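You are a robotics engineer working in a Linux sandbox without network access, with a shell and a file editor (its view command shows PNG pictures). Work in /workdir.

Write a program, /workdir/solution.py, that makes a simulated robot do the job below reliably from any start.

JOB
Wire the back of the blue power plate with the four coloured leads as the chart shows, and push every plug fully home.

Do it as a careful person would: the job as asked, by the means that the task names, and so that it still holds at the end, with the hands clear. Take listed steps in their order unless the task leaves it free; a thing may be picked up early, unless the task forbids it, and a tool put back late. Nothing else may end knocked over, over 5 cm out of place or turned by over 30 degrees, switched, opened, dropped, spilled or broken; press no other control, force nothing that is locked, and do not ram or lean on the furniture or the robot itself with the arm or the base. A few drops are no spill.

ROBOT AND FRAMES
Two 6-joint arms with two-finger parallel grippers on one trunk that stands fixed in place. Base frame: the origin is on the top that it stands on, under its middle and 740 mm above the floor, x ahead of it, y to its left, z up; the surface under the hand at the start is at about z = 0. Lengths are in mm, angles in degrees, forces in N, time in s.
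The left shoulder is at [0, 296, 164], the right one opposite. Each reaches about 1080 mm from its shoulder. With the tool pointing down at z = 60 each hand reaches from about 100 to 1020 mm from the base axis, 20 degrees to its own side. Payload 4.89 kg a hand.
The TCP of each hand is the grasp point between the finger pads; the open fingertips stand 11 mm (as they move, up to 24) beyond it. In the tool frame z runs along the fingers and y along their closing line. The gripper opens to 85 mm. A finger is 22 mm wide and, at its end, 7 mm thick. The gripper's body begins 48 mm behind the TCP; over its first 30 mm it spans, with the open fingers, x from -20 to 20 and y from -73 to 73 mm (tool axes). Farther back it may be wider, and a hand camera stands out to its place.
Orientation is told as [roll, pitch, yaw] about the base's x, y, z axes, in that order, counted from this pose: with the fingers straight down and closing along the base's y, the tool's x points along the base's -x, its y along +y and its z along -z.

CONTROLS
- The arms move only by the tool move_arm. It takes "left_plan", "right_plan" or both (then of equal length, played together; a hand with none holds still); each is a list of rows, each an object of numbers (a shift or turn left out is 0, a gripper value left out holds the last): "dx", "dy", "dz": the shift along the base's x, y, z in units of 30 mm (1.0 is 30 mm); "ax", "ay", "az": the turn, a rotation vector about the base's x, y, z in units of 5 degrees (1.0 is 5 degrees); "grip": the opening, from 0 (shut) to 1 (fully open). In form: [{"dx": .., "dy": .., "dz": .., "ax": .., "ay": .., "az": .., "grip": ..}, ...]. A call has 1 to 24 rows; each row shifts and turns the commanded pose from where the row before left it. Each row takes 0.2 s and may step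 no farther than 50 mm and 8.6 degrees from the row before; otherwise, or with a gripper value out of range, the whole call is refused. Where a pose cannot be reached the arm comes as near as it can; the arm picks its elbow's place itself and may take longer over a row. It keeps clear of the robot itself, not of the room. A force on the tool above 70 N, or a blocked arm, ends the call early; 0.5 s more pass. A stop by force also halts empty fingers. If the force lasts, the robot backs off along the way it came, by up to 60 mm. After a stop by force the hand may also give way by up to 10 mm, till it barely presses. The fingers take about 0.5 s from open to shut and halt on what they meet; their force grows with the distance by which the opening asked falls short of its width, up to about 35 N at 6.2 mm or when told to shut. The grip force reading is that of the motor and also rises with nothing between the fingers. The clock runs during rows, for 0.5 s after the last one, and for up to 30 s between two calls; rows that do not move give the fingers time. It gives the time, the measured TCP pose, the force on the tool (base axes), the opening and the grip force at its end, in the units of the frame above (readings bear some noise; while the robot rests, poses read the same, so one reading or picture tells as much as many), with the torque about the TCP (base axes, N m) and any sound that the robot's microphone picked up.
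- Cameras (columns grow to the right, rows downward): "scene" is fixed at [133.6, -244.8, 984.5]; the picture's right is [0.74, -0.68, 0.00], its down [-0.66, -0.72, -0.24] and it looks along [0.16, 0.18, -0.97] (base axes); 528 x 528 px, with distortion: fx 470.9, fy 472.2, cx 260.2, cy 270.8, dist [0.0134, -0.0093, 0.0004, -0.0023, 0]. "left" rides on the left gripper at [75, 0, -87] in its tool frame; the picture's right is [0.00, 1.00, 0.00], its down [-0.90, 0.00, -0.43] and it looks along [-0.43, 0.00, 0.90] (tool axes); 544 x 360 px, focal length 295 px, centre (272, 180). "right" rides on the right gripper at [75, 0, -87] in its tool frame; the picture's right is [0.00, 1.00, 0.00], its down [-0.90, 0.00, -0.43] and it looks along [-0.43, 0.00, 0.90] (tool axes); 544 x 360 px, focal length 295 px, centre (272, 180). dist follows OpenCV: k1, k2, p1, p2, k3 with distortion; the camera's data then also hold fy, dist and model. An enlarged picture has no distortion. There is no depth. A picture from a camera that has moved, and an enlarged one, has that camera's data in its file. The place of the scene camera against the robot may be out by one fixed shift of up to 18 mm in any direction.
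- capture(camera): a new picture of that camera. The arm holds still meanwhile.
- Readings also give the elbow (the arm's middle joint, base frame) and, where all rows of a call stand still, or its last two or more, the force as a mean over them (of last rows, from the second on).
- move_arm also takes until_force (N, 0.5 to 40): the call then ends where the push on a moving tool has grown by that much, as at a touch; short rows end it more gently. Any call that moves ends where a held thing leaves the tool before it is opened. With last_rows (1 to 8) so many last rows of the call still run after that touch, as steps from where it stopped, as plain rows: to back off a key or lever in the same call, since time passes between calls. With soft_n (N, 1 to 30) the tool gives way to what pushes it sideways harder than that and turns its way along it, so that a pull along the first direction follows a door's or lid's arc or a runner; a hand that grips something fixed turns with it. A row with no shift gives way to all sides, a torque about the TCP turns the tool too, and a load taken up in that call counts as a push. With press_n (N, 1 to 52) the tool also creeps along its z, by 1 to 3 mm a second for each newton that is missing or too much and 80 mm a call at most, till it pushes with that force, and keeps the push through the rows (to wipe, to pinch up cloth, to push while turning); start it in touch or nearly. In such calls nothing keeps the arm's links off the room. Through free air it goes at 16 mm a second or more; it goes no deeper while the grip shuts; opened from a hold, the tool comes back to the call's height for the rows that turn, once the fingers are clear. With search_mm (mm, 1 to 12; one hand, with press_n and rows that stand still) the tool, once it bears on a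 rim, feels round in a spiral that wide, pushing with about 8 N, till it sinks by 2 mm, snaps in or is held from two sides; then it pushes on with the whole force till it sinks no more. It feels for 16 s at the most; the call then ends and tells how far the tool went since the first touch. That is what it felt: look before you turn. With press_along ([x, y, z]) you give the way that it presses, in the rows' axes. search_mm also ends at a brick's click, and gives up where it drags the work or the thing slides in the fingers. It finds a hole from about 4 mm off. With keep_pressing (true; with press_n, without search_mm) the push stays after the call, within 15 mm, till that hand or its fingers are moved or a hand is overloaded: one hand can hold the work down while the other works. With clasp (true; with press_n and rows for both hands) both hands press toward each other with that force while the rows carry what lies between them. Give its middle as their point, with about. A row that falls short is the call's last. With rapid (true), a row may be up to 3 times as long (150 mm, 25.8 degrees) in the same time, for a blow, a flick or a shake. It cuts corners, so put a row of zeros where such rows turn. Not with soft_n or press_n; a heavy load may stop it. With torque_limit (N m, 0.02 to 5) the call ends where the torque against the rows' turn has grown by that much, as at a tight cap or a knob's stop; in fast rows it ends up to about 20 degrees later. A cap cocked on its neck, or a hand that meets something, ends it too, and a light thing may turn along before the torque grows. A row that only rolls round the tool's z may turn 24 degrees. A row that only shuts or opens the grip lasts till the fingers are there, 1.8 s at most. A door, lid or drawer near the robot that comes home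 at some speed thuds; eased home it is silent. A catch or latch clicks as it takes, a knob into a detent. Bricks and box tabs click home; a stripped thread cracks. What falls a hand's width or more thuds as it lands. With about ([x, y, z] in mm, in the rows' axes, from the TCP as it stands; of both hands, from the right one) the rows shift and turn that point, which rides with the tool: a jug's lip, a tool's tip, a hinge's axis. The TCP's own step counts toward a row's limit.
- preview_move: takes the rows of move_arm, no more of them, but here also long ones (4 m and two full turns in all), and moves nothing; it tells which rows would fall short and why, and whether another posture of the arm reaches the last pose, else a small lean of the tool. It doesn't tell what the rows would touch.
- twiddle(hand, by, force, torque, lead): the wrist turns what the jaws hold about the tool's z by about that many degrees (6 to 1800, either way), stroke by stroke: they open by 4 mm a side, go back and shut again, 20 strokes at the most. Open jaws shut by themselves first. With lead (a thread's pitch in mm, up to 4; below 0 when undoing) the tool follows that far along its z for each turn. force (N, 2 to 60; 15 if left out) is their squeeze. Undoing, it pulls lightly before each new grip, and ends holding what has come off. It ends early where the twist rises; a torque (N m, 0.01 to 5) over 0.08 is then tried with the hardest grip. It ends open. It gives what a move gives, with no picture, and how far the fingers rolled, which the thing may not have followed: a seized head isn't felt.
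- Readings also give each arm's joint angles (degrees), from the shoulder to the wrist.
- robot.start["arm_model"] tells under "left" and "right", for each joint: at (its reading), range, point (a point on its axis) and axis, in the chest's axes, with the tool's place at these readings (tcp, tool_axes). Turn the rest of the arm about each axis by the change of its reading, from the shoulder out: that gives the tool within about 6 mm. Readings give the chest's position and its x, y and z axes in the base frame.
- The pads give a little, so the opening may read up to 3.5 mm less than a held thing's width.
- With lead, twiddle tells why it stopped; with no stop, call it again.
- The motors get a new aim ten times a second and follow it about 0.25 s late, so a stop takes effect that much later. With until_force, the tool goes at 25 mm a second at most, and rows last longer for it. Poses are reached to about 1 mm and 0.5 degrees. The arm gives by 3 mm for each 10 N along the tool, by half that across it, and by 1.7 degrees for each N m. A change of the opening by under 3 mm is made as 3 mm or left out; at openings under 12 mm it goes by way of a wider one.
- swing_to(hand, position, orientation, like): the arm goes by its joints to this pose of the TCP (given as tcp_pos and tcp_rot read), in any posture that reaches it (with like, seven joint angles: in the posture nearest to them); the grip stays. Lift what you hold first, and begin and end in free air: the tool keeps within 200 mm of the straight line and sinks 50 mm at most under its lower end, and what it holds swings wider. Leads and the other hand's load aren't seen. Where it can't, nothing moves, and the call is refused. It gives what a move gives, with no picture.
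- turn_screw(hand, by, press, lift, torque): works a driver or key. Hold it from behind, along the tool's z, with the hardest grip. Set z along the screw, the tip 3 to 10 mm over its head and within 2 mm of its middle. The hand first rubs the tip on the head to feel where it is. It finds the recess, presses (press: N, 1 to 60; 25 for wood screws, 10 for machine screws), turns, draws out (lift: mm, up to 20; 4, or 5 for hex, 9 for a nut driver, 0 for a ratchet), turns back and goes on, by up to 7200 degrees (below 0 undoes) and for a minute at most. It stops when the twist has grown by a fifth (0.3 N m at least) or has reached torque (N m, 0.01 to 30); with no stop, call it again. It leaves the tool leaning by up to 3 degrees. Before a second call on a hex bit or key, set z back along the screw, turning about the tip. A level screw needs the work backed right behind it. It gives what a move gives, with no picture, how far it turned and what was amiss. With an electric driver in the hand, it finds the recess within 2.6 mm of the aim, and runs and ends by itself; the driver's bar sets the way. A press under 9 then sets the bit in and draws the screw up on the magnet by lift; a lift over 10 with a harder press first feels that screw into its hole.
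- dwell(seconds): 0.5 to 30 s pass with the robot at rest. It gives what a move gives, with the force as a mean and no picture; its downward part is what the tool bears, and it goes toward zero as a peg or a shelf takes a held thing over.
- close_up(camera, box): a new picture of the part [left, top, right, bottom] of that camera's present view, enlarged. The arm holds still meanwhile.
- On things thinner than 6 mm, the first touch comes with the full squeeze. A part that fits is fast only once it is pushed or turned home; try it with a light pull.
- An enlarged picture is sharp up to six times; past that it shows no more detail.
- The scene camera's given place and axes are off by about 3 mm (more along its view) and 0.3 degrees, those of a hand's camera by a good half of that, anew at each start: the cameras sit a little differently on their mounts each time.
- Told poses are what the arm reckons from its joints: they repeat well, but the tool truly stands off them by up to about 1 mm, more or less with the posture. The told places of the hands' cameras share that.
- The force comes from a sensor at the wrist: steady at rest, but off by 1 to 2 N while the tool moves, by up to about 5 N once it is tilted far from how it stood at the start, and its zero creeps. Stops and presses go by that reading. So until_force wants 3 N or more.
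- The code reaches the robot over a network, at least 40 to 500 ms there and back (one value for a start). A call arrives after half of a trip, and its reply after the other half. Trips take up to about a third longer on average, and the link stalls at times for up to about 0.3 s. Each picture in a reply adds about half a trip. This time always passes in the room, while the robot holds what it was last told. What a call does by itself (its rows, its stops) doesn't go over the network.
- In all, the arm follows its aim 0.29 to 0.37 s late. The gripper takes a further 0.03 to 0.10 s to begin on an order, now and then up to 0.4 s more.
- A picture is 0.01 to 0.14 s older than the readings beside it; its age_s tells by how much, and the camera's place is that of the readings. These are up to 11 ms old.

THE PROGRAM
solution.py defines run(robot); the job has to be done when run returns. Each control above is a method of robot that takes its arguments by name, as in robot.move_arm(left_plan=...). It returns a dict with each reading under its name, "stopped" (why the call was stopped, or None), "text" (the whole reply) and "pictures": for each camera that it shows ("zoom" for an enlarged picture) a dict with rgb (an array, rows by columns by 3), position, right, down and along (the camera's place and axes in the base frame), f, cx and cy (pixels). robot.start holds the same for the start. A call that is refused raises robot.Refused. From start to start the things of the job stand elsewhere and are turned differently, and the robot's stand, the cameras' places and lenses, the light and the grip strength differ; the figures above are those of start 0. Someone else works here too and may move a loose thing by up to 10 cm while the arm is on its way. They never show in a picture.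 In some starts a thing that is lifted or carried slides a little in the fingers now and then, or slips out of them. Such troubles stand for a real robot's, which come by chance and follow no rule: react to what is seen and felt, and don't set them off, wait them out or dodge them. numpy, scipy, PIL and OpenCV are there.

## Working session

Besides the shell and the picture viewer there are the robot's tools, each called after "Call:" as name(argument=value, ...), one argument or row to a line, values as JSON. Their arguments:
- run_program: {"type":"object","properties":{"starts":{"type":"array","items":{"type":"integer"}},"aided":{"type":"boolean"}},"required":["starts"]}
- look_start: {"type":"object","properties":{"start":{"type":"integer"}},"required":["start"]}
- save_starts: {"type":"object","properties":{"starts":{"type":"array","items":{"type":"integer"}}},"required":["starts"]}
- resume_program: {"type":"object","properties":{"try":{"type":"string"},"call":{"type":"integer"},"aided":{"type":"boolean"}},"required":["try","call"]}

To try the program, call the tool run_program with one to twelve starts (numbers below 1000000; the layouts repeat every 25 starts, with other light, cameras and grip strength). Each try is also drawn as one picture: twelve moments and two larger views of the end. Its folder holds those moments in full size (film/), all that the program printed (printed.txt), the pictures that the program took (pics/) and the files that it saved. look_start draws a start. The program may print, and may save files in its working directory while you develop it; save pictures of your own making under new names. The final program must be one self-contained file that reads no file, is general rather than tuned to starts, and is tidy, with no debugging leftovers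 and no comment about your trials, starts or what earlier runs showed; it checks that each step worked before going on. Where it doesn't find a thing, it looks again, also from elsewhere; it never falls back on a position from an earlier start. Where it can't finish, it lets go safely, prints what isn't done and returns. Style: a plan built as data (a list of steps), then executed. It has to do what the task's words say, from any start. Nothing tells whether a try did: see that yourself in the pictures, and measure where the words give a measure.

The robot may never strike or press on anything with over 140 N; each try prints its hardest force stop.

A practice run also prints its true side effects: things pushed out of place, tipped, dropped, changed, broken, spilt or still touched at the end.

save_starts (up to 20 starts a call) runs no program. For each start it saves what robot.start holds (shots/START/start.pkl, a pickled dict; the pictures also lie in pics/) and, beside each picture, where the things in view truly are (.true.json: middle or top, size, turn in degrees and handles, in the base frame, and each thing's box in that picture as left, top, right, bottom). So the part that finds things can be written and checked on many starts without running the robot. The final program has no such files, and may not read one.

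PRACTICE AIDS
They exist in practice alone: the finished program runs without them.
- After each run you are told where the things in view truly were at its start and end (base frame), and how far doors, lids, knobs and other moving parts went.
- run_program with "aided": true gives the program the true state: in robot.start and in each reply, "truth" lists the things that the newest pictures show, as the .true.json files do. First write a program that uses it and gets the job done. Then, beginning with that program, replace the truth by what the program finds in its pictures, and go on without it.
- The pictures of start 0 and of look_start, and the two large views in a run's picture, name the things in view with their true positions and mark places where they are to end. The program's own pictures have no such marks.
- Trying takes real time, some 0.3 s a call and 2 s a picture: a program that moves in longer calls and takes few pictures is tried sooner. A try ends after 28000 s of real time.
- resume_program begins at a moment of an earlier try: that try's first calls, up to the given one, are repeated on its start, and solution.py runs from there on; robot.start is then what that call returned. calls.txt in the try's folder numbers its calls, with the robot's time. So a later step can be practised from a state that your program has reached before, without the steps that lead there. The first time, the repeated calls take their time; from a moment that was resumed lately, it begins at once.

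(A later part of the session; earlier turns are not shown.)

```bash
cd /workdir/dev && cat m7_survey.py dev_trace.py lg.py
```

```text
# ---------------------------------------------------------------- the bench around the plate

COLOURS = ("red", "yellow", "black", "green")
CHART_HALF_WIDTH, CHART_SLOPE, CHART_HEIGHT = 210.0, 1.8, 265.0
BLOCK = ((-40, -34, 0), (40, 34, 14.5))     # the wooden block beyond each end of the plate
BLOCK_HOLES = [(x, y) for x in (-22, 22) for y in (-20, 20)]


def bench_cast(views, plate):
    """A camera's colour cast, from the bare wood beside the plate."""
    spots = apply(plate, lattice(range(-150, 151, 10), (-115, -100, -85, 85, 100, 115), [0]).reshape(-1, 3))
    tints = [view.sample(chroma_of(view.rgb), view.project(spots))[view.shows(spots)] for view in views]
    return np.median(np.vstack(tints), axis=0) - WOOD_CHROMA


def mosaic(views, images, frame, xs, ys, height):
    """The mean of several views' images on a level of a frame, and how many views show each cell."""
    shown = [1 - view.flatten(view.hidden, frame, xs, ys, height, 1.0) for view in views]
    total = sum(share * view.flatten(image, frame, xs, ys, height) for share, view, image in zip(shown, views, images))
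    return total / np.maximum(sum(shown), 0.5), sum(shown)


def darkness(view, size):
    """How much darker than their surroundings the things under so many pixels across are, from 0 to 1."""
    light = cv2.GaussianBlur(view.rgb, (0, 0), 0.7).max(axis=2).astype(np.float32) + 12
    return 1 - light / cv2.morphologyEx(light, cv2.MORPH_CLOSE, disk(size / 2))


def find_chart(views, plate):
    """The frame at the middle of the chart's foot, with y pointing away from the plate."""
    xs, ys, best = np.arange(-420, 380, 4.0), np.arange(85, 330, 2.0), (-np.inf, None)
    whites = [view.mask("white") for view in views]
    for angle in range(-14, 15):
        frame = plate @ pose(axes=turn(angle * UP))
        white = mosaic(views, whites, frame, xs, ys, 0)[0]
        edge = ndimage.correlate1d(white, [-1] * 6 + [1] * 6, axis=1)
        edge = ndimage.gaussian_filter1d(ndimage.uniform_filter1d(edge, int(CHART_HALF_WIDTH / 2), axis=0), 2, axis=0)
        i, j = np.unravel_index(edge.argmax(), edge.shape)
        best = max(best, (edge[i, j], frame @ pose([xs[i], ys[j] - 2, 0])), key=lambda option: option[0])
    return best[1]


def find_block(views, plate, end):
    """The frame of the wooden block at one end of the plate, from its four holes."""
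    xs, ys = end * 205 + np.arange(-60, 61.0), np.arange(-65, 66.0)
    dark = cv2.GaussianBlur(mosaic(views, [darkness(view, 9) for view in views], plate, xs, ys, BLOCK[1][2])[0], (0, 0), 1.2)
    ring = disk(7).copy()
    ring[2:-2, 2:-2] &= 1 - disk(5)
    dots = np.clip(dark - cv2.dilate(dark, ring), 0, 0.25)
    score = cv2.GaussianBlur(sum(ndimage.shift(dots, hole, order=0) for hole in BLOCK_HOLES), (0, 0), 1.5)
    i, j = np.unravel_index(score.argmax(), score.shape)
    return plate @ pose([xs[i], ys[j], 0])


def without_lookalikes(views, colour, plate, chart):
    """Copies of the views with those parts of the chart and the plate hidden that have a lead's colour."""
    copies = []
    for view in views:
        alike = np.zeros_like(view.hidden)
        if colour == "black":
            for low, high in PLATE_BOXES[:2]:
                view.paint(alike, apply(plate, box_corners(np.subtract(low, (2, 2, 0)), np.add(high, (2, 2, 0)))))
            for low, high in PLATE_BOXES[2:]:
                view.paint(alike, apply(plate, box_corners((low[0] + 1, low[1] + 1, 30), np.subtract(high, (1, 1, 0)))), 0)
        radius = {"black": 3.5, "yellow": 7.0}.get(colour)
        for hole in HOLES if radius else ():
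            view.paint(alike, apply(plate, hole + box_corners((-radius, -radius, 0), (radius, radius, 0))))
        face = [(side * (CHART_HALF_WIDTH + 5), z / CHART_SLOPE, z) for side in (-1, 1) for z in (0, CHART_HEIGHT)]
        view.paint(alike, apply(chart, face))
        copies.append(View(view.rgb, view.camera, view.focal, view.centre, view.cast, view.hidden | alike))
    return copies


def clutter_heights(views, plate, xs, ys):
    """How high things other than the leads can stand on the bench, given where the views see bare wood."""
    bare = []
    for view in views:
        lit = darkness(view, 55 * bench_scale(view)) < 0.22
        vivid = ramp(chroma_of(view.rgb)[..., 1] - view.cast[1], 0.7, 0.9)
        leads = np.max([view.mask("red") * lit, view.mask("yellow") * lit * vivid, view.mask("green")], axis=0)
        leads = cv2.dilate(leads, disk(2)) > 0.8
        wood = (cv2.GaussianBlur(view.mask("wood"), (0, 0), 0.8) > 0.5) & lit
        bare.append(cv2.morphologyEx((wood | leads).astype(np.uint8), cv2.MORPH_OPEN, disk(2)))
    heights, standing = np.zeros((len(xs), len(ys))), True
    for level in np.arange(0, LOW, LOW / 10):
        share, count = mosaic(views, bare, plate, xs, ys, level)
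        solid = ((share * count < 0.6) & (count > 1.5)).astype(np.uint8)
        standing = standing & (cv2.morphologyEx(solid, cv2.MORPH_OPEN, disk(6 if level == 0 else 3)) > 0)
        heights[standing] = level + LOW / 10
        standing = cv2.dilate(standing.astype(np.uint8), disk(1)) > 0
    labels = cv2.connectedComponents((heights > 0).astype(np.uint8))[1]
    floor = np.isin(labels, labels[xs > xs[-1] - 100]) & (np.bincount(labels.ravel())[labels] > 2500)
    return cv2.dilate(np.where(floor, 0, heights), disk(6))


def bench_heights(cells, views, plate, chart):
    """The height of the chart and the clutter at each of these places. Unseen places count as taken."""
    xs, ys = np.arange(-480, 560, 2.0), np.arange(-340, 260, 2.0)
    clutter = clutter_heights(without_lookalikes(views, None, plate, chart), plate, xs, ys)
    clutter[np.ix_(np.abs(xs) < 185, np.abs(ys) < 110)] = 0
    u, v, _ = np.moveaxis(apply(inverse(plate), cells), 2, 0)
    heights = ndimage.map_coordinates(clutter, [(u - xs[0]) / 2, (v - ys[0]) / 2], order=0)
    heights[u < xs[0]] = LOW
    heights[(u < xs[0] + 30) & (v > 80)] = TALL
    x, y, _ = np.moveaxis(apply(inverse(chart), cells), 2, 0)
    sheet = (np.abs(x) < CHART_HALF_WIDTH + 20) & (y > -25)
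    heights[sheet] = np.clip((y[sheet] + 6) * CHART_SLOPE * 1.06, 0, TALL)
    return heights


def bench_scale(view):
    return view.scale(view.on_level(np.array(view.hidden.shape[::-1]) / 2, 10))


def place_on_rays(view, pixels, others, top):
    """For each pixel, the point on its ray that best meets the marked pixels of other views, and the miss in mm.

    others pairs each view with its map of distances to the marked pixels.
    """
    heights = np.arange(1, top, 1.0)
    points = np.stack([view.on_level(pixels, height) for height in heights], axis=1)
    total = count = 0
    for other, distances in others:
        spots = other.project(points)
        shown = other.sample(other.hidden, spots, 1.0) < 0.5
        total, count = total + shown * np.minimum(other.sample(distances, spots), 6), count + shown
    miss = (total + 0.6) / (count + 0.3) + np.zeros(points.shape[:2])
    best, rows = (miss + 0.004 * heights).argmin(axis=1), np.arange(len(pixels))
    return points[rows, best], miss[rows, best]


def distances_to(marks, view):
    """For each pixel, how far it lies from the marked ones in mm; a little below zero inside them."""
    outside, inside = (cv2.distanceTransform(part, cv2.DIST_L2, 5) for part in (1 - marks, marks))
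    return np.minimum(outside, 999) / bench_scale(view) - np.minimum(inside, 1.5 * bench_scale(view)) / bench_scale(view)


def cord_pixels(view, colour):
    """Marks for the pixels that show a cord of this colour, and pixels a few mm apart along its middle."""
    scale = bench_scale(view)
    share = view.mask(colour)
    if colour == "black":
        share = ramp(cv2.GaussianBlur(share, (0, 0), 0.7 * scale), 0.1, 0.4)
        if scale < 1:       # from afar, a black cord takes on the colour of the wood
            share = np.maximum(share, 1 - cv2.dilate(sum(view.mask(other) for other in ("red", "yellow", "green", "blue")), disk(1)))
        share = share * ramp(darkness(view, 9 * scale), 0.2, 0.45)
    marks = ((cv2.GaussianBlur(share, (0, 0), 0.4 * scale) > 0.5) & (view.hidden == 0)).astype(np.uint8)
    depth = cv2.GaussianBlur(cv2.distanceTransform(marks, cv2.DIST_L2, 5), (0, 0), 0.4 * scale)
    pixels = np.argwhere((depth > 0.9 * scale) & (depth > cv2.dilate(depth, np.ones((3, 3))) - 0.3))[:, ::-1]
    return marks, pixels[np.unique(pixels // (1.5 * scale), axis=0, return_index=True)[1]][:20000]


def cord_points(views, colour, plate):
    """Points on the lead of this colour, about 3 mm apart."""
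    marks, middles = zip(*(cord_pixels(view, colour) for view in views))
    maps, found = [distances_to(mark, view) for mark, view in zip(marks, views)], [np.zeros((0, 3))]
    for view, pixels in zip(views, middles):
        if len(pixels):
            points, miss = place_on_rays(view, pixels, [pair for pair in zip(views, maps) if pair[0] is not view], 125)
            found.append(points[miss < 0.5])
    points = np.vstack(found)
    if colour == "black":
        local = apply(inverse(plate), points)
        printed = [np.all((local > np.subtract(low, 2)) & (local < np.add(high, (2, 2, 1.2))), axis=1) for low, high in PLATE_BOXES]
        points = points[~np.any(printed, axis=0)]
    kept, tree = np.ones(len(points), bool), cKDTree(points)
    for first, second in sorted(tree.query_pairs(2.5)):
        kept[second] &= not kept[first]
    points = points[kept]
    gaps = cdist(points, points)
    pieces = connected_components(gaps < 9)[1]
    return points[np.isin(pieces, pieces[np.any((pieces[:, None] == pieces) & (gaps > 22), axis=1)])]


@functools.cache
def arcs_under():
    """The ways in which a short length of cord can run under a plug that hovers over its terminal, in the frame of its seat."""
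    s, arcs = np.linspace(-12, 12, 13), []
    for aside, bend, height, slope in itertools.product(np.arange(0, 8, 1.5), np.linspace(-0.1, 0.1, 6), (2, 4, 6, 8), range(-40, 41, 20)):
        run, rise = np.outer(heading(slope)[:2], s)
        arcs.append(np.column_stack([BODY[0] - np.maximum(2, height + rise), np.sin(bend * run) / bend, aside + (1 - np.cos(bend * run)) / bend]))
    return np.vstack([np.array(arcs) @ turn([angle, 0, 0]) for angle in range(0, 360, 15)])


def cord_under(views, seat, plug):
    """The likeliest cord between a terminal and the plug over it: (how well it shows, colour, its shift from the hole)."""
    arcs = apply(seat, arcs_under())
    ayes, noes = {colour: [] for colour in COLOURS}, 0
    for view in views:
        view = view.crop(apply(seat, (BODY[0], 0, 0)), 30, 4)
        for part in PARTS.values():
            view.hide(apply(plug, (part[:, None] + 0.8 * BALL).reshape(-1, 3)))
        pixels, marks = view.project(arcs), {colour: cord_pixels(view, colour)[0] for colour in COLOURS}
        marks["yellow"] &= chroma_of(view.rgb)[..., 1] - view.cast[1] > 1.05
        marks = {colour: cv2.morphologyEx(mark, cv2.MORPH_OPEN, disk(3)) for colour, mark in marks.items()}
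        covered = cv2.morphologyEx(np.minimum(sum(marks.values()) + view.hidden, 1), cv2.MORPH_CLOSE, disk(3))
        noes = noes + (1 - view.sample(covered, pixels, 1.0)).mean(axis=1)
        view.paint(marks["black"], apply(seat, (BODY[0], 0, 0) + BALL * (0, 4, 4)), 0)
        for colour in COLOURS:
            ayes[colour].append(view.sample(marks[colour], pixels).mean(axis=1))
    scores = {colour: np.sort(shares + [0 * noes], axis=0)[-2] - 2 * noes for colour, shares in ayes.items()}
    colour = max(COLOURS, key=lambda colour: scores[colour].max())
    return scores[colour].max(), colour, arcs[scores[colour].argmax(), 6] - apply(seat, (BODY[0], 0, 0))


def trace_cord(points, frame, length):
    """The line of a plug's cord in steps of 3 mm, from its boot on as far as it can be followed through these points."""
    line, way = list(apply(frame, [(BOOT_X, y, 0) for y in (7, 10, 13)])), frame[:3, 1]
    while 3 * len(line) < length:
        offsets = points - line[-1]
        gaps, ahead = np.linalg.norm(offsets, axis=1), unit(offsets) @ way
        misfit = np.where((gaps > 3.5) & (ahead > 0.1), gaps + 14 * (1 - ahead), np.inf)
        if misfit.min(initial=np.inf) < 24:
            way = unit(np.exp(-misfit / 2.5) @ offsets)
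        elif len(line) > 8:
            break
        line.append(np.maximum(line[-1] + 3 * way, (-np.inf, -np.inf, 2.2)))
    return np.array(line)


def plug_spots(views, colour):
    """Places that may hold a plug of this colour, each with the share of the views that agree on it."""
    marks, middles = [], []
    for view in views:
        scale = bench_scale(view)
        solid = ((cv2.GaussianBlur(view.mask(colour), (0, 0), scale) > 0.5) & (view.hidden == 0)).astype(np.uint8)
        depth = cv2.GaussianBlur(cv2.distanceTransform(solid, cv2.DIST_L2, 5), (0, 0), 1.5 * scale) / scale
        peaks = (depth > 4.0) & (depth < 10.5) & (depth >= cv2.dilate(depth, disk(9 * scale)))
        labels = cv2.connectedComponents((depth > 3.6).astype(np.uint8))[1]
        peaks &= np.bincount(labels.ravel())[labels] < 420 * scale ** 2
        marks.append(cv2.dilate(peaks.astype(np.uint8), disk(2 * scale)))
        middles.append(np.argwhere(peaks)[:, ::-1])
    maps, found = [distances_to(mark, view) for mark, view in zip(marks, views)], []
    for view, pixels in zip(views, middles):
        if len(pixels):
            found += zip(*place_on_rays(view, pixels, [pair for pair in zip(views, maps) if pair[0] is not view], 85))
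    spots = []
    for point, _ in sorted(found, key=lambda sighting: sighting[1]):
        if all(distance(point, spot) > 14 for spot, _ in spots):
            votes = [view.sample(gaps, view.project(point[None]))[0] < 5 for view, gaps in zip(views, maps) if view.shows(point)[0]]
            spots.append((point, sum(votes) / (len(votes) + 1)))
    return spots

import pickle as _pickle, time as _time
np.set_printoptions(precision=2, suppress=True, linewidth=220)
_state = {"n": 0, "calls": 0, "clock": 0.0, "t0": _time.time(), "views": []}
def note(*a):
    with open("log.txt", "a") as f:
        print("%6.1f c%d w%d" % (_state["clock"], _state["calls"], _time.time() - _state["t0"]), *[round(float(x), 2) if isinstance(x, (float, np.floating)) else x for x in a], file=f)
def trace_move(hand, rows, options, reply):
    _state["calls"] += 1; _state["clock"] = reply["clock"]; h = hand.name
    extra = [l for l in reply["text"].split("\n") if not l.startswith(("left_", "right_", "chest", "clock", "stops so far")) and "joints allow" not in l]
    note("   mv", h[0], len(rows), {k: v for k, v in options.items() if k != "rapid"} or "", reply[h + "_tcp_pos"], reply[h + "_tcp_rot"], "F", reply[h + "_ft_force"], reply[h + "_ft_torque"], "o", reply[h + "_opening"], *extra)
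def trace_view(hand, view, shot):
    _state["calls"] += 1; view.id = _state["n"]; _state["n"] += 1
    note("   view", view.id, hand.name, view.camera[:3, 3], view.camera[:3, 2], round(view.focal))
    _state["views"].append((view, hand.name, hand.tcp, hand.opening, hand.trim.copy(), _state.get("truth")))
    flush_views(1)
def trace_plug(title, plug, views, plate, ref=None, tcp=None):
    _state.setdefault("plugs", []).append((title, [v.id for v in views], plug and plug.colour, None if plug is None else plug.frame, plug and plug.shown)); dump("plugs", _state["plugs"])
    if plug is None: return note(title, [v.id for v in views], None)
    f = inverse(plate) @ plug.frame
    more = [] if ref is None else ["d", (plug.position - ref[:3, 3]) @ (np.eye(3) if tcp is None else tcp[:3, :3]), turn_between(ref, plug.frame) @ (np.eye(3) if tcp is None else tcp[:3, :3])]
    note(title, [v.id for v in views], plug.colour, plug.score, np.array(list(plug.shown.values())), *(more or ["at", f[:3, 3].round(1), "pin", f[:3, 0], "boot", f[:3, 1]]))
def trace_under(views, seat, plug, found):
    _state.setdefault("unders", []).append(([v.id for v in views], seat, plug)); dump("unders", _state["unders"])
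    note("under", [v.id for v in views], [len(p) for p in found.values()])
def trace_choice(choice, plate):
    plug, k, m = choice
    if plug is None: return note("choice", k.hand.name, "p%.1f" % k.price, apply(inverse(plate), k.tcp[:3, 3]).round()[:2], "TUG0 t%d o%d" % (angle_between(k.tcp[:3, 2], -UP), k.opening), "LAY")
    h = inverse(k.tcp) @ plug.frame
    note("choice", k.hand.name, "p%.1f" % k.price, apply(inverse(plate), plug.position).round()[:2], "%s%d t%d o%d" % ("PIN" if held_by_pin(h) else "cord", h[0, 3], angle_between(k.tcp[:3, 2], -UP), k.opening),
         *(["m%.1f" % m.price, apply(inverse(plate), m.frame[:3, 3]).round()[:2], "s%d" % round(bearing(m.grip.tool[:, 2]))] if m else ["LAY"]))
def _snapshot(job):
    d = {k: v for k, v in job.__dict__.items() if k not in ("rig", "room", "hands", "attempts", "calibrated")}
    return dict(job=d, hands=[(h.offset, h.trim, h.cast, h.aim, h.mount, {k: v for k, v in h.lens.items()} if _state.get("full") else None) for h in job.hands], 
                bench=cv2.imencode(".png", (job.room.bench * 10).astype(np.uint16))[1], model=job.hands[0].readings["arm_model"], readings={k: v for k, v in job.hands[0].readings.items() if k.startswith(("left_", "right_", "chest"))})
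def trace_step(step):
    job = _state["job"]
    if step.title.startswith("push") and step.arguments[1] in job.confirmed: return
    if step.title.startswith("connect") and len(job.free_terminals(step.arguments[0])) + step.arguments[1] <= 2: return
    _state["last"] = _state["calls"]
    note("STEP", step.title); d = _snapshot(job); d["title"] = step.title; dump("state%d" % _state["calls"], d)
def restore(job, d):
    job.__dict__.update(d["job"]); job.room.set_rest(job.hands[1], np.clip(bearing(job.plate[:3, 3] - job.hands[1].arm.base) - 130, -150, -80)); job.room.bench = job.room.ground = cv2.imdecode(d["bench"], -1) / 10.0
    for h, v in zip(job.hands, d["hands"]):
        h.offset, h.trim, h.cast, h.aim, h.mount = v[:5]
def skip_step(job, step):
    d = _state.get("resume")
    if d is None: return False
    if d["title"] != step.title: return True
    restore(job, _state.pop("resume")); return False
def flush_views(keep=0):
    while len(_state["views"]) > keep:
        view, name, tcp, opening, trim, truth = _state["views"].pop(0)
        _pickle.dump(dict(png=cv2.imencode(".png", view.rgb)[1], hidden=cv2.imencode(".png", view.hidden)[1], camera=view.camera, focal=view.focal, centre=view.centre, cast=view.cast, hand=name, tcp=tcp, opening=opening, trim=trim, truth=truth), open("v%03d.pkl" % view.id, "wb"))
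def dump(name, data):
    _pickle.dump(data, open(name + ".pkl", "wb"))
class _Spy:
    def __init__(self, robot):
        self._r = robot; self.start = dict(robot.start)
        if "resume" in _state:
            lens = dict(rgb=np.zeros((360, 544, 3), np.uint8), f=295, cx=272, cy=180, position=[0, 0, 0], right=[1, 0, 0], down=[0, 1, 0], along=[0, 0, 1])
            self.start = {**_state["resume"]["readings"], **robot.start, "arm_model": _state["resume"]["model"], "pictures": {"left": lens, "right": lens}}
    def __getattr__(self, k):
        a = getattr(self._r, k)
        if k in ("capture", "close_up"):
            def f(**kw):
                o = a(**kw); _state["truth"] = o.get("truth"); return o
            return f
        if k == "preview_move": _state["calls"] += 1
        return a
_run = run
def run(robot):
    try:
        _run(_Spy(robot))
    finally:
        flush_views(); note("cpu", _time.process_time())
import sys,re,glob
# brief log: lg.py RUN [from [to]]; RUN may be a glob; -q hides steps without trouble
quiet='-q' in sys.argv; args=[a for a in sys.argv[1:] if a!='-q']
a=int(args[1]) if len(args)>1 else 0; b=int(args[2]) if len(args)>2 else 1e9
num=lambda s:[float(x) for x in re.findall(r'-?\d+\.?\d*',s)]
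for d in sorted(glob.glob('/workdir/runs/'+args[0])):
  out=[]
  for l in open(d+'/log.txt'):
    m=re.match(r' *[\d.]+ c(\d+) w\d+ (.*)',l)
    if not m: continue
    c,t=int(m[1]),re.sub(r'  +',' ',m[2]).replace('[ ','[')
    if not a<=c<=b: continue
    if t.startswith('STEP'):
        if c>30: out.append('\nc%d %s:'%(c,re.sub(r'connect plug (\d) of the (\w+) lead',r'\2\1',t[5:]).upper()) if not t[5:].startswith('push') else '')
    elif t.startswith('examine'):
        if 'None' in t: out.append('ex%d:none'%num(t)[0]); continue
        n=num(t.split(']',1)[1]); out.append('ex%d:%.2f(%d,%d,%d)%s'%(num(t)[0],n[0],*n[5:8],'~' if max(abs(n[10]),abs(n[13]))>.3 else ''))
    elif t.startswith('choice'): out.append('{'+t[7:].replace('left','L').replace('right','R').replace('. ',' ').replace('.]',']').replace(' o22','')+'}')
    elif t.startswith(('before grip','in hand','by pin','held')):
        k=num(t)[0]; n=[k]+num(t.split(']',1)[1]); big=n[1]<.55 or max(map(abs,n[6:9]))>2 or max(map(abs,n[9:12]))>8
        if big or t[0]=='h': out.append('%s%d:%.2f%s'%({'be':'bg','in':'ih','by':'bp','he':'held'}[t[:2]],n[0],n[1],str([round(x) for x in n[6:12]]).replace(' ','') if big else ''))
    elif t.startswith('inserted'): n=num(t); out.append('ins(%.0f,%.0f,%.0f)%s'%(*n[:3],'S' if 'True' in t else '?' if 'None' in t else ''))
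    elif t.startswith('pressed'): out.append('pr%.1f'%float(t.split()[-1])+('(+%.1f)'%(num(t)[0]-num(t)[1]) if len(num(t))>1 and num(t)[0]-num(t)[1]>.8 else ''))
    elif t.startswith('under'): n=num(t); out+=['U%d/%d:%s%d'%(n[0],len(n)-4,'rybg'[n[-4:].index(max(n[-4:]))],max(n[-4:]))]*(max(n[-4:])>8 or len(n)<7)
    elif t.startswith('pinched'): n=num(t); out.append('o%.1f'%n[3]+('(dz%.0f)'%n[2] if abs(n[2])>1.2 else ''))
    elif t.startswith('received'): n=num(t); out.append('s%d'%n[0]+('o%.1f'%n[1] if abs(n[1]-11.8)>.6 else ''))
    elif t.startswith('park'): out.append('P(%d,%d)'%tuple(num(t)[:2]))
    elif t.startswith('twist'): out+=['TW%d'%num(t)[0]]*(abs(num(t)[0])>90)
    elif t.startswith('seated'): n=num(t.split(']',1)[1]); out.append('!seen%d:%.2f,z%.1f'%(num(t)[0],n[0],n[7]))
    elif t.startswith('deliver'): out.append(t[8:].replace(' ',''))
    elif t.startswith(' mv'):
        if ('stopped' in t and 'it sank' not in t and ("'until_force': 5" not in t)) or 'leant' in t or 'thud' in t or 'out of reach' in t:
            out.append('<c%d %s %s>'%(c,''.join(re.findall(r"until_force': \d+|search|press_n",t)[:1])[-7:],re.sub(r'\(\w+ hand\)|; the commanded.*|stopped in row|the force on the tool | by as much as was asked','',t.split(' o ')[1])[:110]))
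    elif not t.startswith((' view','spots','calibration','hand ','cpu')):
        s='!c%d %s'%(c,t[:130].replace('SETBACK ',''))
        if 'handier' in s: continue
        if not (out and out[-1][:22]==s[:22]): out.append(s)
  lines=' '.join(out).split('\n')
  print(d.split('/')[-1],'\n'.join(l for l in lines if not quiet or '!' in l or '<' in l or '?' in l))
```

```bash
cd /workdir/dev && cat m80_rig.py m81_plan.py m85_bench.py
```

```text
# ---------------------------------------------------------------- travelling and looking

class Rig:
    """The robot as a whole: one hand travels and looks while the other rests or holds still."""

    def __init__(self, robot):
        readings = dict(robot.start)
        self.robot, self.hands = robot, [Hand(robot, name, readings) for name in HANDS]
        self.hands[0].partner, self.hands[1].partner = self.hands[::-1]
        self.room = Room(self.hands)

    def clear_start(self):
        for hand in self.hands:
            high = raised(hand.aim, 420)
            hand.follow([high, high] + joint_path(hand.arm, high, self.room.rests[hand]), 1.5)

    def resting(self, hand):
        return distance(hand.aim, self.room.rests[hand]) < 8

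    def drive(self, hand, target, opening):
        path = self.room.route(hand, hand.aim, target, opening)
        if path is None: note("NO ROUTE", hand.name, hand.aim[:3, 3], target[:3, 3])  #D
        return path is not None and hand.follow(with_pauses(hand.aim, path), 2.0, opening)

    def make_room(self, hand):
        """Send a hand's partner to rest, unless it is meant to stand where it is. Returns whether that worked."""
        place = self.room.stances[hand.partner].tcp
        with self.room.standing(hand, hand.aim, hand.opening):
            return distance(hand.partner.aim, place) < 8 or any(self.drive(hand.partner, place, OPEN) for _ in range(2))

    def travel(self, hand, target, opening=OPEN):
        """Bring an empty hand to a pose. Returns whether it got there."""
        return self.make_room(hand) and self.drive(hand, target, opening)

    def viewpoints(self, hands, point, span, cost):
        """Clear poses that aim a camera at a point, the handiest first. cost(ray, yaw) rates each outlook."""
        def surcharge(hand, tcp):
            price = self.room.strain(hand, tcp, OPEN) / 3
            return price if price < np.inf and self.room.in_sight(hand, hand.arm.joints(tcp), (tcp @ hand.mount)[:3, 3], point) else np.inf

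        options = []
        rays = [turn(tilt * heading(a)) @ -UP for tilt, step in ((0, 360), (14, 60), (28, 30), (42, 30), (55, 20))
                for a in range(0, 360, step)]
        for ray, yaw in itertools.product(rays, range(-180, 180, 30)):
            price = cost(ray, yaw)
            for hand, stretch in itertools.product(hands if price < 12 else (), (1, 1.35, 1.8)):
                tcp = pose(point - span * stretch * ray, axes_from(ray, heading(yaw + 90))) @ inverse(hand.mount)
                joints = hand.arm.joints(tcp)
                if joints is not None and tcp[2, 3] > 125:
                    options.append((price + 4 * (stretch - 1) + distance(joints, hand.joints) / 200 + 1.5 * self.resting(hand), hand, tcp))
        return by_price(options, surcharge)

    def look(self, hands, point, span, cost, width=None):
        """A picture of a point from about this far away, by whichever of these hands is best placed; or None."""
        for _, hand, tcp in itertools.islice(self.viewpoints(hands, point, span, cost), 8):
            if self.travel(hand, tcp):
                return self.picture(hand, None if width is None else point, width)
        return None

    def picture(self, hand, point=None, width=None):
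        """A view from where a hand stands, with the robot's own parts marked as hiding what is behind them."""
        view = hand.picture(point, width)
        for *middle, radius in self.room.body(hand, hand.joints):
            view.hide(middle + 1.25 * radius * BALL)
        for low, high in hand_boxes(round(hand.partner.opening)):
            view.hide(apply(hand.partner.tcp, box_corners(low, high)))
        return view

    def look_around(self, hands, point, span, width, views=(), blocked=lambda ray: 0):
        """Bring these pictures of a point up to three, from above and from different sides."""
        views, blocked = list(views), functools.cache(blocked)

        def cost(ray, _):
            rays = [unit(point - view.camera[:3, 3]) for view in views]
            price = abs(angle_between(ray, -UP) - (28 if rays else 0)) / 10 + blocked(tuple(ray))
            price += sum(max(0, 26 - angle_between(ray, other)) / 2 for other in rays)
            return price + (25 * max(0, 0.18 - abs(np.linalg.det([ray, *rays]))) if len(rays) == 2 else 0)

        for _ in range(3 - len(views)):
            views += filter(None, [self.look(hands, point, span, cost, width)])
        return views


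def with_pauses(start, path):
    """The path with a halt at each sharp corner, so that the arm does not cut it."""
    result = []
    for before, here, after in zip([start] + path, path, path[1:] + path[-1:]):
        inward, outward = here[:3, 3] - before[:3, 3], after[:3, 3] - here[:3, 3]
        sharp = here is not after and np.linalg.norm(inward) > 5 and angle_between(inward, outward) > 40
        result += [here] * (1 + sharp)
    return result


# ---------------------------------------------------------------- ways to hold and carry a lead
# One hand, the giver, pinches a plug's pin, or the cord beside it, and holds the plug out.
# The other, the taker, grips the plug from behind by its broad faces and puts it into its terminal.

Grip = namedtuple("Grip", "price tool")                         # tool: the tool's pose in the plug's frame
Pinch = namedtuple("Pinch", "price hand tcp opening")
Stretch = namedtuple("Stretch", "price line shifts depth spared")   # a pin or piece of cord to pinch, and points not to touch
Meeting = namedtuple("Meeting", "price grip frame spin path")   # the plug's pose and spin there, and the giver's way
Seat = namedtuple("Seat", "price terminal frame yaw spin")      # the plug's pose, the taker's yaw and the spin due
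CORD_WIDTH, PLUG_WIDTH = 4.0, 2 * BODY[2]
GRIP_OPENING, RELEASE_OPENING = 23.0, 19.0
HANDOVER_MOMENTS = ([(CORD_WIDTH, 0, GRIP_OPENING, back) for back in (0, 15, 35)]       # each hand's opening and way back
                    + [(RELEASE_OPENING, back, PLUG_WIDTH, 0) for back in (0, 20, 45)])
PINCH_SETTINGS = ((22.0, 0, 0), (14.0, 0, 0.8), (14.0, 2.5, 1.5), (14.0, -2.5, 1.5))     # opening, shift aside, price
STANDOFF = 50.0             # how far the fingers come and go along their own length
HOVER = 26.0                # how far over its seat a plug is checked before it goes in
SKIM = 11.3                 # how far over its seat a plug's pin just clears the terminal
REMEDIES = ["unwind", "sweep out", "unwind", "sweep across", "sweep out"]       # for a cord under a plug, in this order
PUSH_SHIFTS = [(0, (0, 0, 0)), (1.5, (9, 0, 0)), (1.5, (-9, 0, 0)), (2, (0, 5, 0)), (2, (0, -5, 0))]       # price, fingers off centre
PLUG_BOXES = [(-BODY - 1, BODY + 1), ((BOOT_X - 3, 7, -3.5), (BOOT_X + 3, 15, 3.5))]
PLUG_CORE = box_skin(1.5 - BODY, BODY - 1.5, 4)
PIN_LINE = np.outer(np.linspace(11, 18, 8), (1, 0, 0))


def list_grips():
    grips = []
    for slant, edge, side in itertools.product(range(-30, 61, 15), (5, 8, 11), (-1, 1)):
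        along, across = heading(slant), heading(slant + 90)
        tip = np.array([3.5, edge, 0]) - 11 * np.abs(across)
        grips.append(Grip((slant / 35) ** 2 + (11 - edge) / 10,
                          pose(tip - finger_reach(PLUG_WIDTH) * along, axes_from(along, side * across))))
    return grips


GRIPS = list_grips()


def fitting_grips(held):
    """The grips that keep clear of a giver who holds the plug at this pose (in its tool frame), the best first."""
    def tightness(tool):
        gap = np.inf
        for giver, back, taker, behind in HANDOVER_MOMENTS:
            gap = min(gap, gap_to_hand(inverse(held @ tool @ pose(-behind * UP)) @ pose(-back * UP), giver, hand_skin(round(taker))))
            if gap < 1:
                return np.inf
        return 2 * ramp(gap, 5, 1)

    known = []
    for price, tool in by_price(GRIPS, tightness):
        if not any(np.allclose(tool[:3, :3], axes) for axes in known):
            known.append(tool[:3, :3])
            yield Grip(price, tool)


def pinch_poses(room, stretch):
    """Ways (price, tool pose, opening) to put the fingertips around a stretch, with the tool's x along it."""
    middle, along = stretch.line.mean(axis=0), unit(stretch.line[-1] - stretch.line[0])
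    square = axes_from(along, -UP + 1e-6)[:, ::-1] * [1, -1, 1]
    for roll, pitch, skew in itertools.product(range(-180, 180, 15), range(-60, 61, 15), (0, -15, 15)):
        axes = square @ turn([roll, 0, 0]) @ turn([0, pitch, 0]) @ turn(skew * UP)
        price = stretch.price + 6 * (1 + axes[2, 2]) + (pitch / 40) ** 2 + abs(skew) / 15
        for (opening, aside, extra), shift in itertools.product(PINCH_SETTINGS, stretch.shifts if axes[2, 2] < -0.6 else ()):
            tip = middle + axes @ (shift, aside, stretch.depth)
            tips = tip + lattice((-11, 0, 11), (-opening / 2 - 7, 0, opening / 2 + 7), [0]).reshape(-1, 3) @ axes.T
            tip = tip + axes[:, 2] * max(0, (room.height(tips) - tips[:, 2]).max()) / axes[2, 2]
            x, y, z = ((stretch.line - tip) @ axes).T
            hold = ramp(-z, 0.5, 4) @ (np.abs(x) < 11)
            if hold > 1.5 and np.abs(y).max() < opening / 2 - 3:
                yield price + extra + 4 * ramp(hold, 5.5, 1.5), pose(tip - finger_reach(opening) * axes[:, 2], axes), opening


def cord_stretch(price, line, others):
    bend = gap_to_segment(line, line[0], line[-1]).max()
    return Stretch(price + bend / 2, line, (0,), 8, others[cdist(others, line).min(axis=1) > 5])


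def list_pinches(room, hands, stretches, cost, plug=None):
    """The best clear pinch of one of these stretches for each hand and side of its camera.

    cost(tcp, opening) rates what else is in the way. If a plug is given, the other hand should be able to get at it.
    """
    def surcharge(hand, tcp, opening, spared):
        price = cord_price(tcp, opening, spared) + cost(tcp, opening)
        for place in (shifted(tcp, 1.5 * UP), tcp @ pose(-STANDOFF * UP)):
            price = price + room.strain(hand, place, opening) / 2 if price < 12 else np.inf
        if price < np.inf:
            skin = apply(shifted(tcp, 1.5 * UP), hand_skin(round(opening)))
            price += min(2, sum(np.any(skin[:, 2] < room.height(skin + 2 * heading(a))) for a in range(0, 360, 90)))
            if plug is not None:
                price += min(next(fitting_grips(once_pinched(inverse(tcp) @ plug.frame)), Grip(5, None)).price, 5)
        return price

    ways, pinches = [(*way, stretch.spared) for stretch in stretches for way in pinch_poses(room, stretch)], []
    for hand, flip in itertools.product(hands, (0, 180)):
        flipped = pose(axes=turn(flip * UP))
        options = [(price + (flip == 0), hand, tcp @ flipped, *rest) for price, tcp, *rest in ways]
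        pinches += [Pinch(*best[:4]) for best in itertools.islice(by_price(options, surcharge, 0.3), 1)]
    return pinches


def leaning(hand, point, lean, yaw):
    """Tool axes for a hand whose fingers lean away from its arm's base, toward a point."""
    return turn(lean * unit(np.cross(point - hand.arm.base, UP))) @ turn(yaw * UP) @ TOOL_DOWN


def held_by_pin(held):
    return bool(np.all(np.abs(apply(held, PIN_LINE[-2]) - 12 * UP) < (11, 4, 12)))


def once_pinched(held):
    """How a plug at this pose in the tool frame sits once the fingers have shut: a pin comes to lie flat between them."""
    if not held_by_pin(held):
        return held
    middle = apply(held, PIN_LINE.mean(axis=0))
    return shifted(turned_about(held, middle, turn_onto(held[:3, 0], held[:3, 0] * [1, 0, 1])), middle * [0, -1, 0])


def seat_frame(plate, terminal, angle):
    """The pose of a plug that is home in a terminal, with its boot at this angle to the plate's length."""
    return plate @ pose(TERMINALS[terminal] + BODY[0] * UP, np.column_stack([-UP, heading(angle), heading(angle - 90)]))


def list_seats(plate, terminal, taken):
    """The poses for a plug in a terminal, each with a price that is low where the cord leads away from the others."""
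    hole, seats = TERMINALS[terminal], []
    for angle in range(0, 360, 15):
        way = heading(angle)
        crowding = sum(ramp(gap_to_segment(other, hole, hole + 55 * way), 30, 8) * (2 if name in taken else 5)
                       for name, other in TERMINALS.items() if name != terminal)
        seats.append((crowding + 2 * (1 - way[1] * cord_side(terminal)), seat_frame(plate, terminal, angle)))
    return seats


def cord_side(terminal):
    """On which side of the plate the slack of a terminal's lead is to lie."""
    return -1 if TERMINALS[terminal][1] < 0 else 1


def spin_of(frame):
    """How far a plug is turned about its cord, if that bends down from the boot and hangs."""
    return bearing(turn_onto(frame[:3, 1], -UP) @ frame[:3, 0])


def spin_in_hand(tcp, frame):
    return spin_of(upright(tcp) @ inverse(tcp) @ frame)


def easy_spin(frame, anchor):
    """The spin, whole turns included, with which a plug at this pose least twists the cord to a plug at that pose."""
    spin = bearing(anchor[:, 1])
    for angle in (bearing(frame[:, 3] - anchor[:, 3]), bearing(-frame[:, 1]), spin_of(frame)):
        spin = nearest_turn(angle, spin)
    return spin


def turning_price(seat, yaw, spin):
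    """The price for a hand at this yaw to turn a plug with this spin to a seat. A twisted cord curls under its plugs."""
    twist = 0 if seat.spin is None else spin + seat.yaw - yaw - seat.spin
    return abs(seat.yaw - yaw) / 150 + min(8, max(0, abs(twist) - 130) / 12)


def meeting_turns(start, taker):
    """Turns (price, rotation) that bring a giver at this pose and a taker at that pose to share the lean between them."""
    between = np.degrees(Rotation.from_matrix(turn_onto(start[:3, 2], taker[:3, 2])).as_rotvec())
    for share, sway, swing in itertools.product((0.5, 0.35, 0.65), (0, -0.35, 0.35), range(-180, 180, 20)):
        down = turn(share * between) @ start[:3, 2] + sway * unit(between)
        yield 3 * abs(share - 0.5) + 2 * abs(sway) + abs(swing) / 150, turn(swing * UP) @ turn_onto(down, -UP)


def carry_path(room, hand, start, end, width, detours=((),)):
    """A low, clear path for a hand with a lead, by way of the first of the detours that works; or None."""
    shortest = wrap(bearing(upright(end)[:, 0]) - bearing(upright(start)[:, 0]))
    for swing, detour, level, part in itertools.product((shortest, shortest - np.copysign(360, shortest)), detours,
                                                        (CRUISE, 125, 190), (0, 1)):
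        rise, sink = ([tcp, raised(tcp, min(level, max(tcp[2, 3] + 25, 115))), raised(blend(tcp, upright(tcp), part), level)]
                      for tcp in (start, end))
        stops = np.array([rise[2][:3, 3], *([x, y, max(z, level)] for x, y, z in detour), sink[2][:3, 3]])
        run = np.cumsum(np.append(0, np.linalg.norm(np.diff(stops, axis=0), axis=1) + 1))
        unswung = pose(axes=turn(-swing * UP)) @ sink[2]
        across = [pose([np.interp(at, run / run[-1], stops[:, k]) for k in range(3)],
                       turn(swing * at * UP) @ blend(rise[2], unswung, at)[:3, :3])
                  for at in np.unique(np.append(run[1:] / run[-1], (0.2, 0.4, 0.6, 0.8)))]
        path = rise[:2] + across + sink[::-1]
        if room.passable(hand, path, width):
            return without_repeats(path)
    return None


# ---------------------------------------------------------------- knowing the bench

# The wiring chart: each lead with its two terminals.
WIRING = {"yellow": ("switch OUT", "socket L"), "black": ("inlet N", "socket N"),
          "red": ("inlet L", "switch IN"), "green": ("inlet E", "socket E")}
SLACK = 150.0               # how much longer a lead is than the way between its terminals
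HANGING = 110.0             # how high the low end of a lead is carried


def lead_length(colour):
    return distance(*(TERMINALS[name] for name in WIRING[colour])) + SLACK


class Bench:
    """What is known of the bench, and the looks that find it out."""

    def __init__(self, robot):
        self.rig = Rig(robot)
        self.room, self.hands = self.rig.room, self.rig.hands
        self.plate = self.chart = None
        self.fixtures = []          # boxes around the plate and the wooden blocks
        self.seated = {}            # terminal: the pose of the plug in it
        self.spots = {}             # colour: places that may hold a loose plug, the likeliest first
        self.mistaken = []          # (colour, place) where a closer look showed no plug
        self.cords = {colour: np.zeros((0, 3)) for colour in WIRING}

    def free_terminals(self, colour):
        return [name for name in WIRING[colour] if name not in self.seated]

    def anchor(self, colour):
        """The pose of a lead's plug that is in a terminal, or None."""
        return next((self.seated[name] for name in WIRING[colour] if name in self.seated), None)

    def locate_plate(self):
        shot = self.rig.robot.start["pictures"]["scene"]
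        guess = blue_middle(View(shot["rgb"], camera_of(shot), shot["f"], (shot["cx"], shot["cy"])))
        for point in ([] if guess is None else [guess]) + [np.array([350.0, y, 0]) for y in (0, -300, 300, -600)]:
            view = self.rig.look(self.hands, point, 420, lambda ray, yaw: angle_between(ray, -UP) / 10 + abs(yaw) / 60)
            self.plate = None if view is None else find_plate(view)
            if self.plate is not None:
                behind = apply(inverse(self.plate), self.room.cells)[..., 1]
                self.room.ground = np.clip((behind - 110) * CHART_SLOPE, LOW, TALL)
                right = self.hands[1]
                self.room.set_rest(right, np.clip(bearing(self.plate[:3, 3] - right.arm.base) - 130, -150, -80))
                return
        raise Setback("the plate is not in sight")

    def calibrate_hand(self, hand):
        views = []

        def cost(ray, yaw):
            return abs(angle_between(ray, -UP) - (28 if views else 0)) / 12 + sum(
                max(0, 90 - abs(wrap(yaw - bearing(view.camera[:, 1])))) / 20
                + max(0, 30 - angle_between(ray, view.camera[:3, 2])) / 10 for view in views)

        for _ in range(4):
            views += filter(None, [self.rig.look([hand], apply(self.plate, SOCKET_TOP * UP), 260, cost, 230)])
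        hand.trim, plate = calibrate(views, self.plate)
        hand.cast = bench_cast(views, plate)
        if hand is self.hands[1]:
            hand.offset = pose(apply(self.plate, SOCKET_TOP * UP) - apply(plate, SOCKET_TOP * UP))
            hand.aim = hand.offset @ hand.aim
        else:
            self.plate = plate
        note("hand", hand.name, "plate", plate[:3, 3], bearing(plate[:, 0]), "offset", hand.offset[:3, 3], "cast", hand.cast)  #D

    def overview(self):
        def cost(ray, yaw):
            return angle_between(ray, -UP) / 8 + abs(wrap(2 * (yaw - bearing(self.plate[:, 1])))) / 80

        points = [apply(self.plate, (u, v, 0)) for u, v in ((230, 90), (230, -80), (0, -80), (-230, -80), (-230, 90), (0, 90))]
        views = list(filter(None, [self.rig.look(self.hands, point, 420, cost) for point in points]))
        if len(views) < 3:
            raise Setback("the bench cannot be viewed")
        return views

    def map_bench(self):
        views = self.overview()
        self.chart = find_chart(views, self.plate)
        self.fixtures = [(self.plate, *box) for box in PLATE_BOXES] + [(find_block(views, self.plate, end), *BLOCK) for end in (-1, 1)]
        self.room.set_bench(bench_heights(self.room.cells, views, self.plate, self.chart), self.fixtures)
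        dump("bench", (self.plate, self.chart, self.room.bench.astype(np.float16)))  #D

    def mind_plugs(self, but=None):
        """Keep the hands clear of all plugs but the one at this place."""
        boxes = [(frame, *box) for frame in self.seated.values() for box in PLUG_BOXES]
        boxes += [(pose(spot), (-10, -10, 0), (10, 10, 6))
                  for colour, spots in self.spots.items() for spot in spots[:len(self.free_terminals(colour))]]
        self.room.set_things([box for box in boxes if but is None or distance(box[0][:3, 3], but) > 12])

    def doubt(self, colour, spot):
        """How unlikely it is that a patch of this colour at this place is a plug."""
        reach = distance(spot, self.plate[:3, 3])
        return (0.3 * sum(name == colour and distance(spot, place) < 15 for name, place in self.mistaken)
                + 0.4 * (self.room.height(spot, self.room.bench) > (spot[2] + 4 if reach < 280 else 20))
                + 0.5 * ramp(reach, 340, 500) + 0.2 * ramp(spot[2] - self.room.height(spot, self.room.bench), 20, 50))

    def survey(self):
        views = self.overview()
        self.note_cords(views, self.plate[:3, 3], np.inf)
        for colour, terminals in WIRING.items():
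            anchors = [self.seated[name][:3, 3] for name in terminals if name in self.seated]
            spots = [(share - self.doubt(colour, spot), spot)
                     for spot, share in plug_spots(without_lookalikes(views, colour, self.plate, self.chart), colour)
                     if all(distance(spot, frame[:3, 3]) > 16 for frame in self.seated.values())
                     and all(distance(spot, anchor) < lead_length(colour) + 30 for anchor in anchors)]
            spots.sort(key=lambda option: -option[0])
            self.spots[colour] = [spot for share, spot in spots if share > 0.25 and len(anchors) < 2]
            note("spots", colour, [(*np.round(apply(inverse(self.plate), p)).astype(int).tolist(), round(float(s), 2)) for s, p in spots if s > 0.2][:6])  #D
        self.mind_plugs()

    def note_cords(self, views, point, radius):
        """Bring the known cord points up to date around a point."""
        for colour, known in self.cords.items():
            seen = cord_points(without_lookalikes(views, colour, self.plate, self.chart), colour, self.plate)
            stale = (np.linalg.norm((known - point)[:, :2], axis=1) < radius) | (cdist(known, seen).min(axis=1, initial=99) < 4)
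            self.cords[colour] = np.vstack([known[~stale], seen])

    def cords_of(self, colours, clear_of=()):
        """The known points on these leads, but for those on the plugs with these poses."""
        points = np.vstack([self.cords[colour] for colour in colours])
        for frame in clear_of:
            local = apply(inverse(frame), points)
            points = points[np.any(np.abs(local - (0, 2.5, 0)) > BODY + (2, 4.5, 1), axis=1) & (gap_to_segment(local, 0 * PIN_TIP, PIN_TIP) > 2.5)]
        return points

    def other_cords(self, colour):
        return self.cords_of([other for other in WIRING if other != colour], self.seated.values())

    def examine(self, colour, spot):
        """The plug at about this place, from a close look; None if there is none."""
        views = self.rig.look_around(self.hands, spot, 240, 160)
        if len(views) < 2:
            return None
        plain = without_lookalikes(views, colour, self.plate, self.chart)
        for view, frame in itertools.product(plain, self.seated.values()):
            view.hide(apply(frame, box_corners(*PLUG_BOXES[0])))
        plug = fit_plug(views, colour, spot, plain)
        trace_plug("examine", plug, views, self.plate)  #D
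        self.note_cords(views, spot, 80)
        if plug and plug.score > 0.55 and all(distance(plug.position, frame[:3, 3]) > 11 for frame in self.seated.values()):
            if plug.score > 0.7:
                self.room.set_bench(self.room.without_patch(plug.position), self.fixtures)
                self.mind_plugs()
            return plug
        return None

    def loose_plugs(self, colour):
        """The loose plugs of a lead that are in sight."""
        plugs, count = [], len(self.free_terminals(colour))
        for spot in self.spots[colour][:count + 2]:
            if len(plugs) < count and all(distance(spot, plug.position) > 14 for plug in plugs):
                plug = self.examine(colour, spot)
                if plug is None:
                    self.mistaken.append((colour, spot))
                elif all(distance(plug.position, other.position) > 8 for other in plugs):
                    plugs.append(plug)
        self.spots[colour] = [plug.position for plug in plugs]
        return plugs

    def inspect_plate(self):
        """See where the cords run over the plate, and forget those plugs that have left their terminals."""
        middle = apply(self.plate, SOCKET_TOP * UP)
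        views = self.rig.look_around(self.hands, middle, 320, 250)
        if len(views) < 2:
            raise Setback("the plate cannot be viewed")
        self.note_cords(views, middle, 135)
        for name in list(self.seated):
            if any(terminal_pixel(view, self.plate, TERMINALS[name], 2) is not None for view in views):
                note("LOST", name)  #D
                del self.seated[name]

    def looks_home(self, colour, terminal):
        """Whether a close look shows a plug down on its terminal."""
        seat = self.seated[terminal]
        views = self.rig.look_around(self.hands, seat[:3, 3], 240, 80)
        if len(views) < 2:
            return False
        plug = track_plug(views, colour, seat)
        trace_plug("seated", plug, views, self.plate, seat)  #D
        self.note_cords(views, seat[:3, 3], 40)
        return plug.score > 0.4 and plug.position[2] < seat[2, 3] + 1
```

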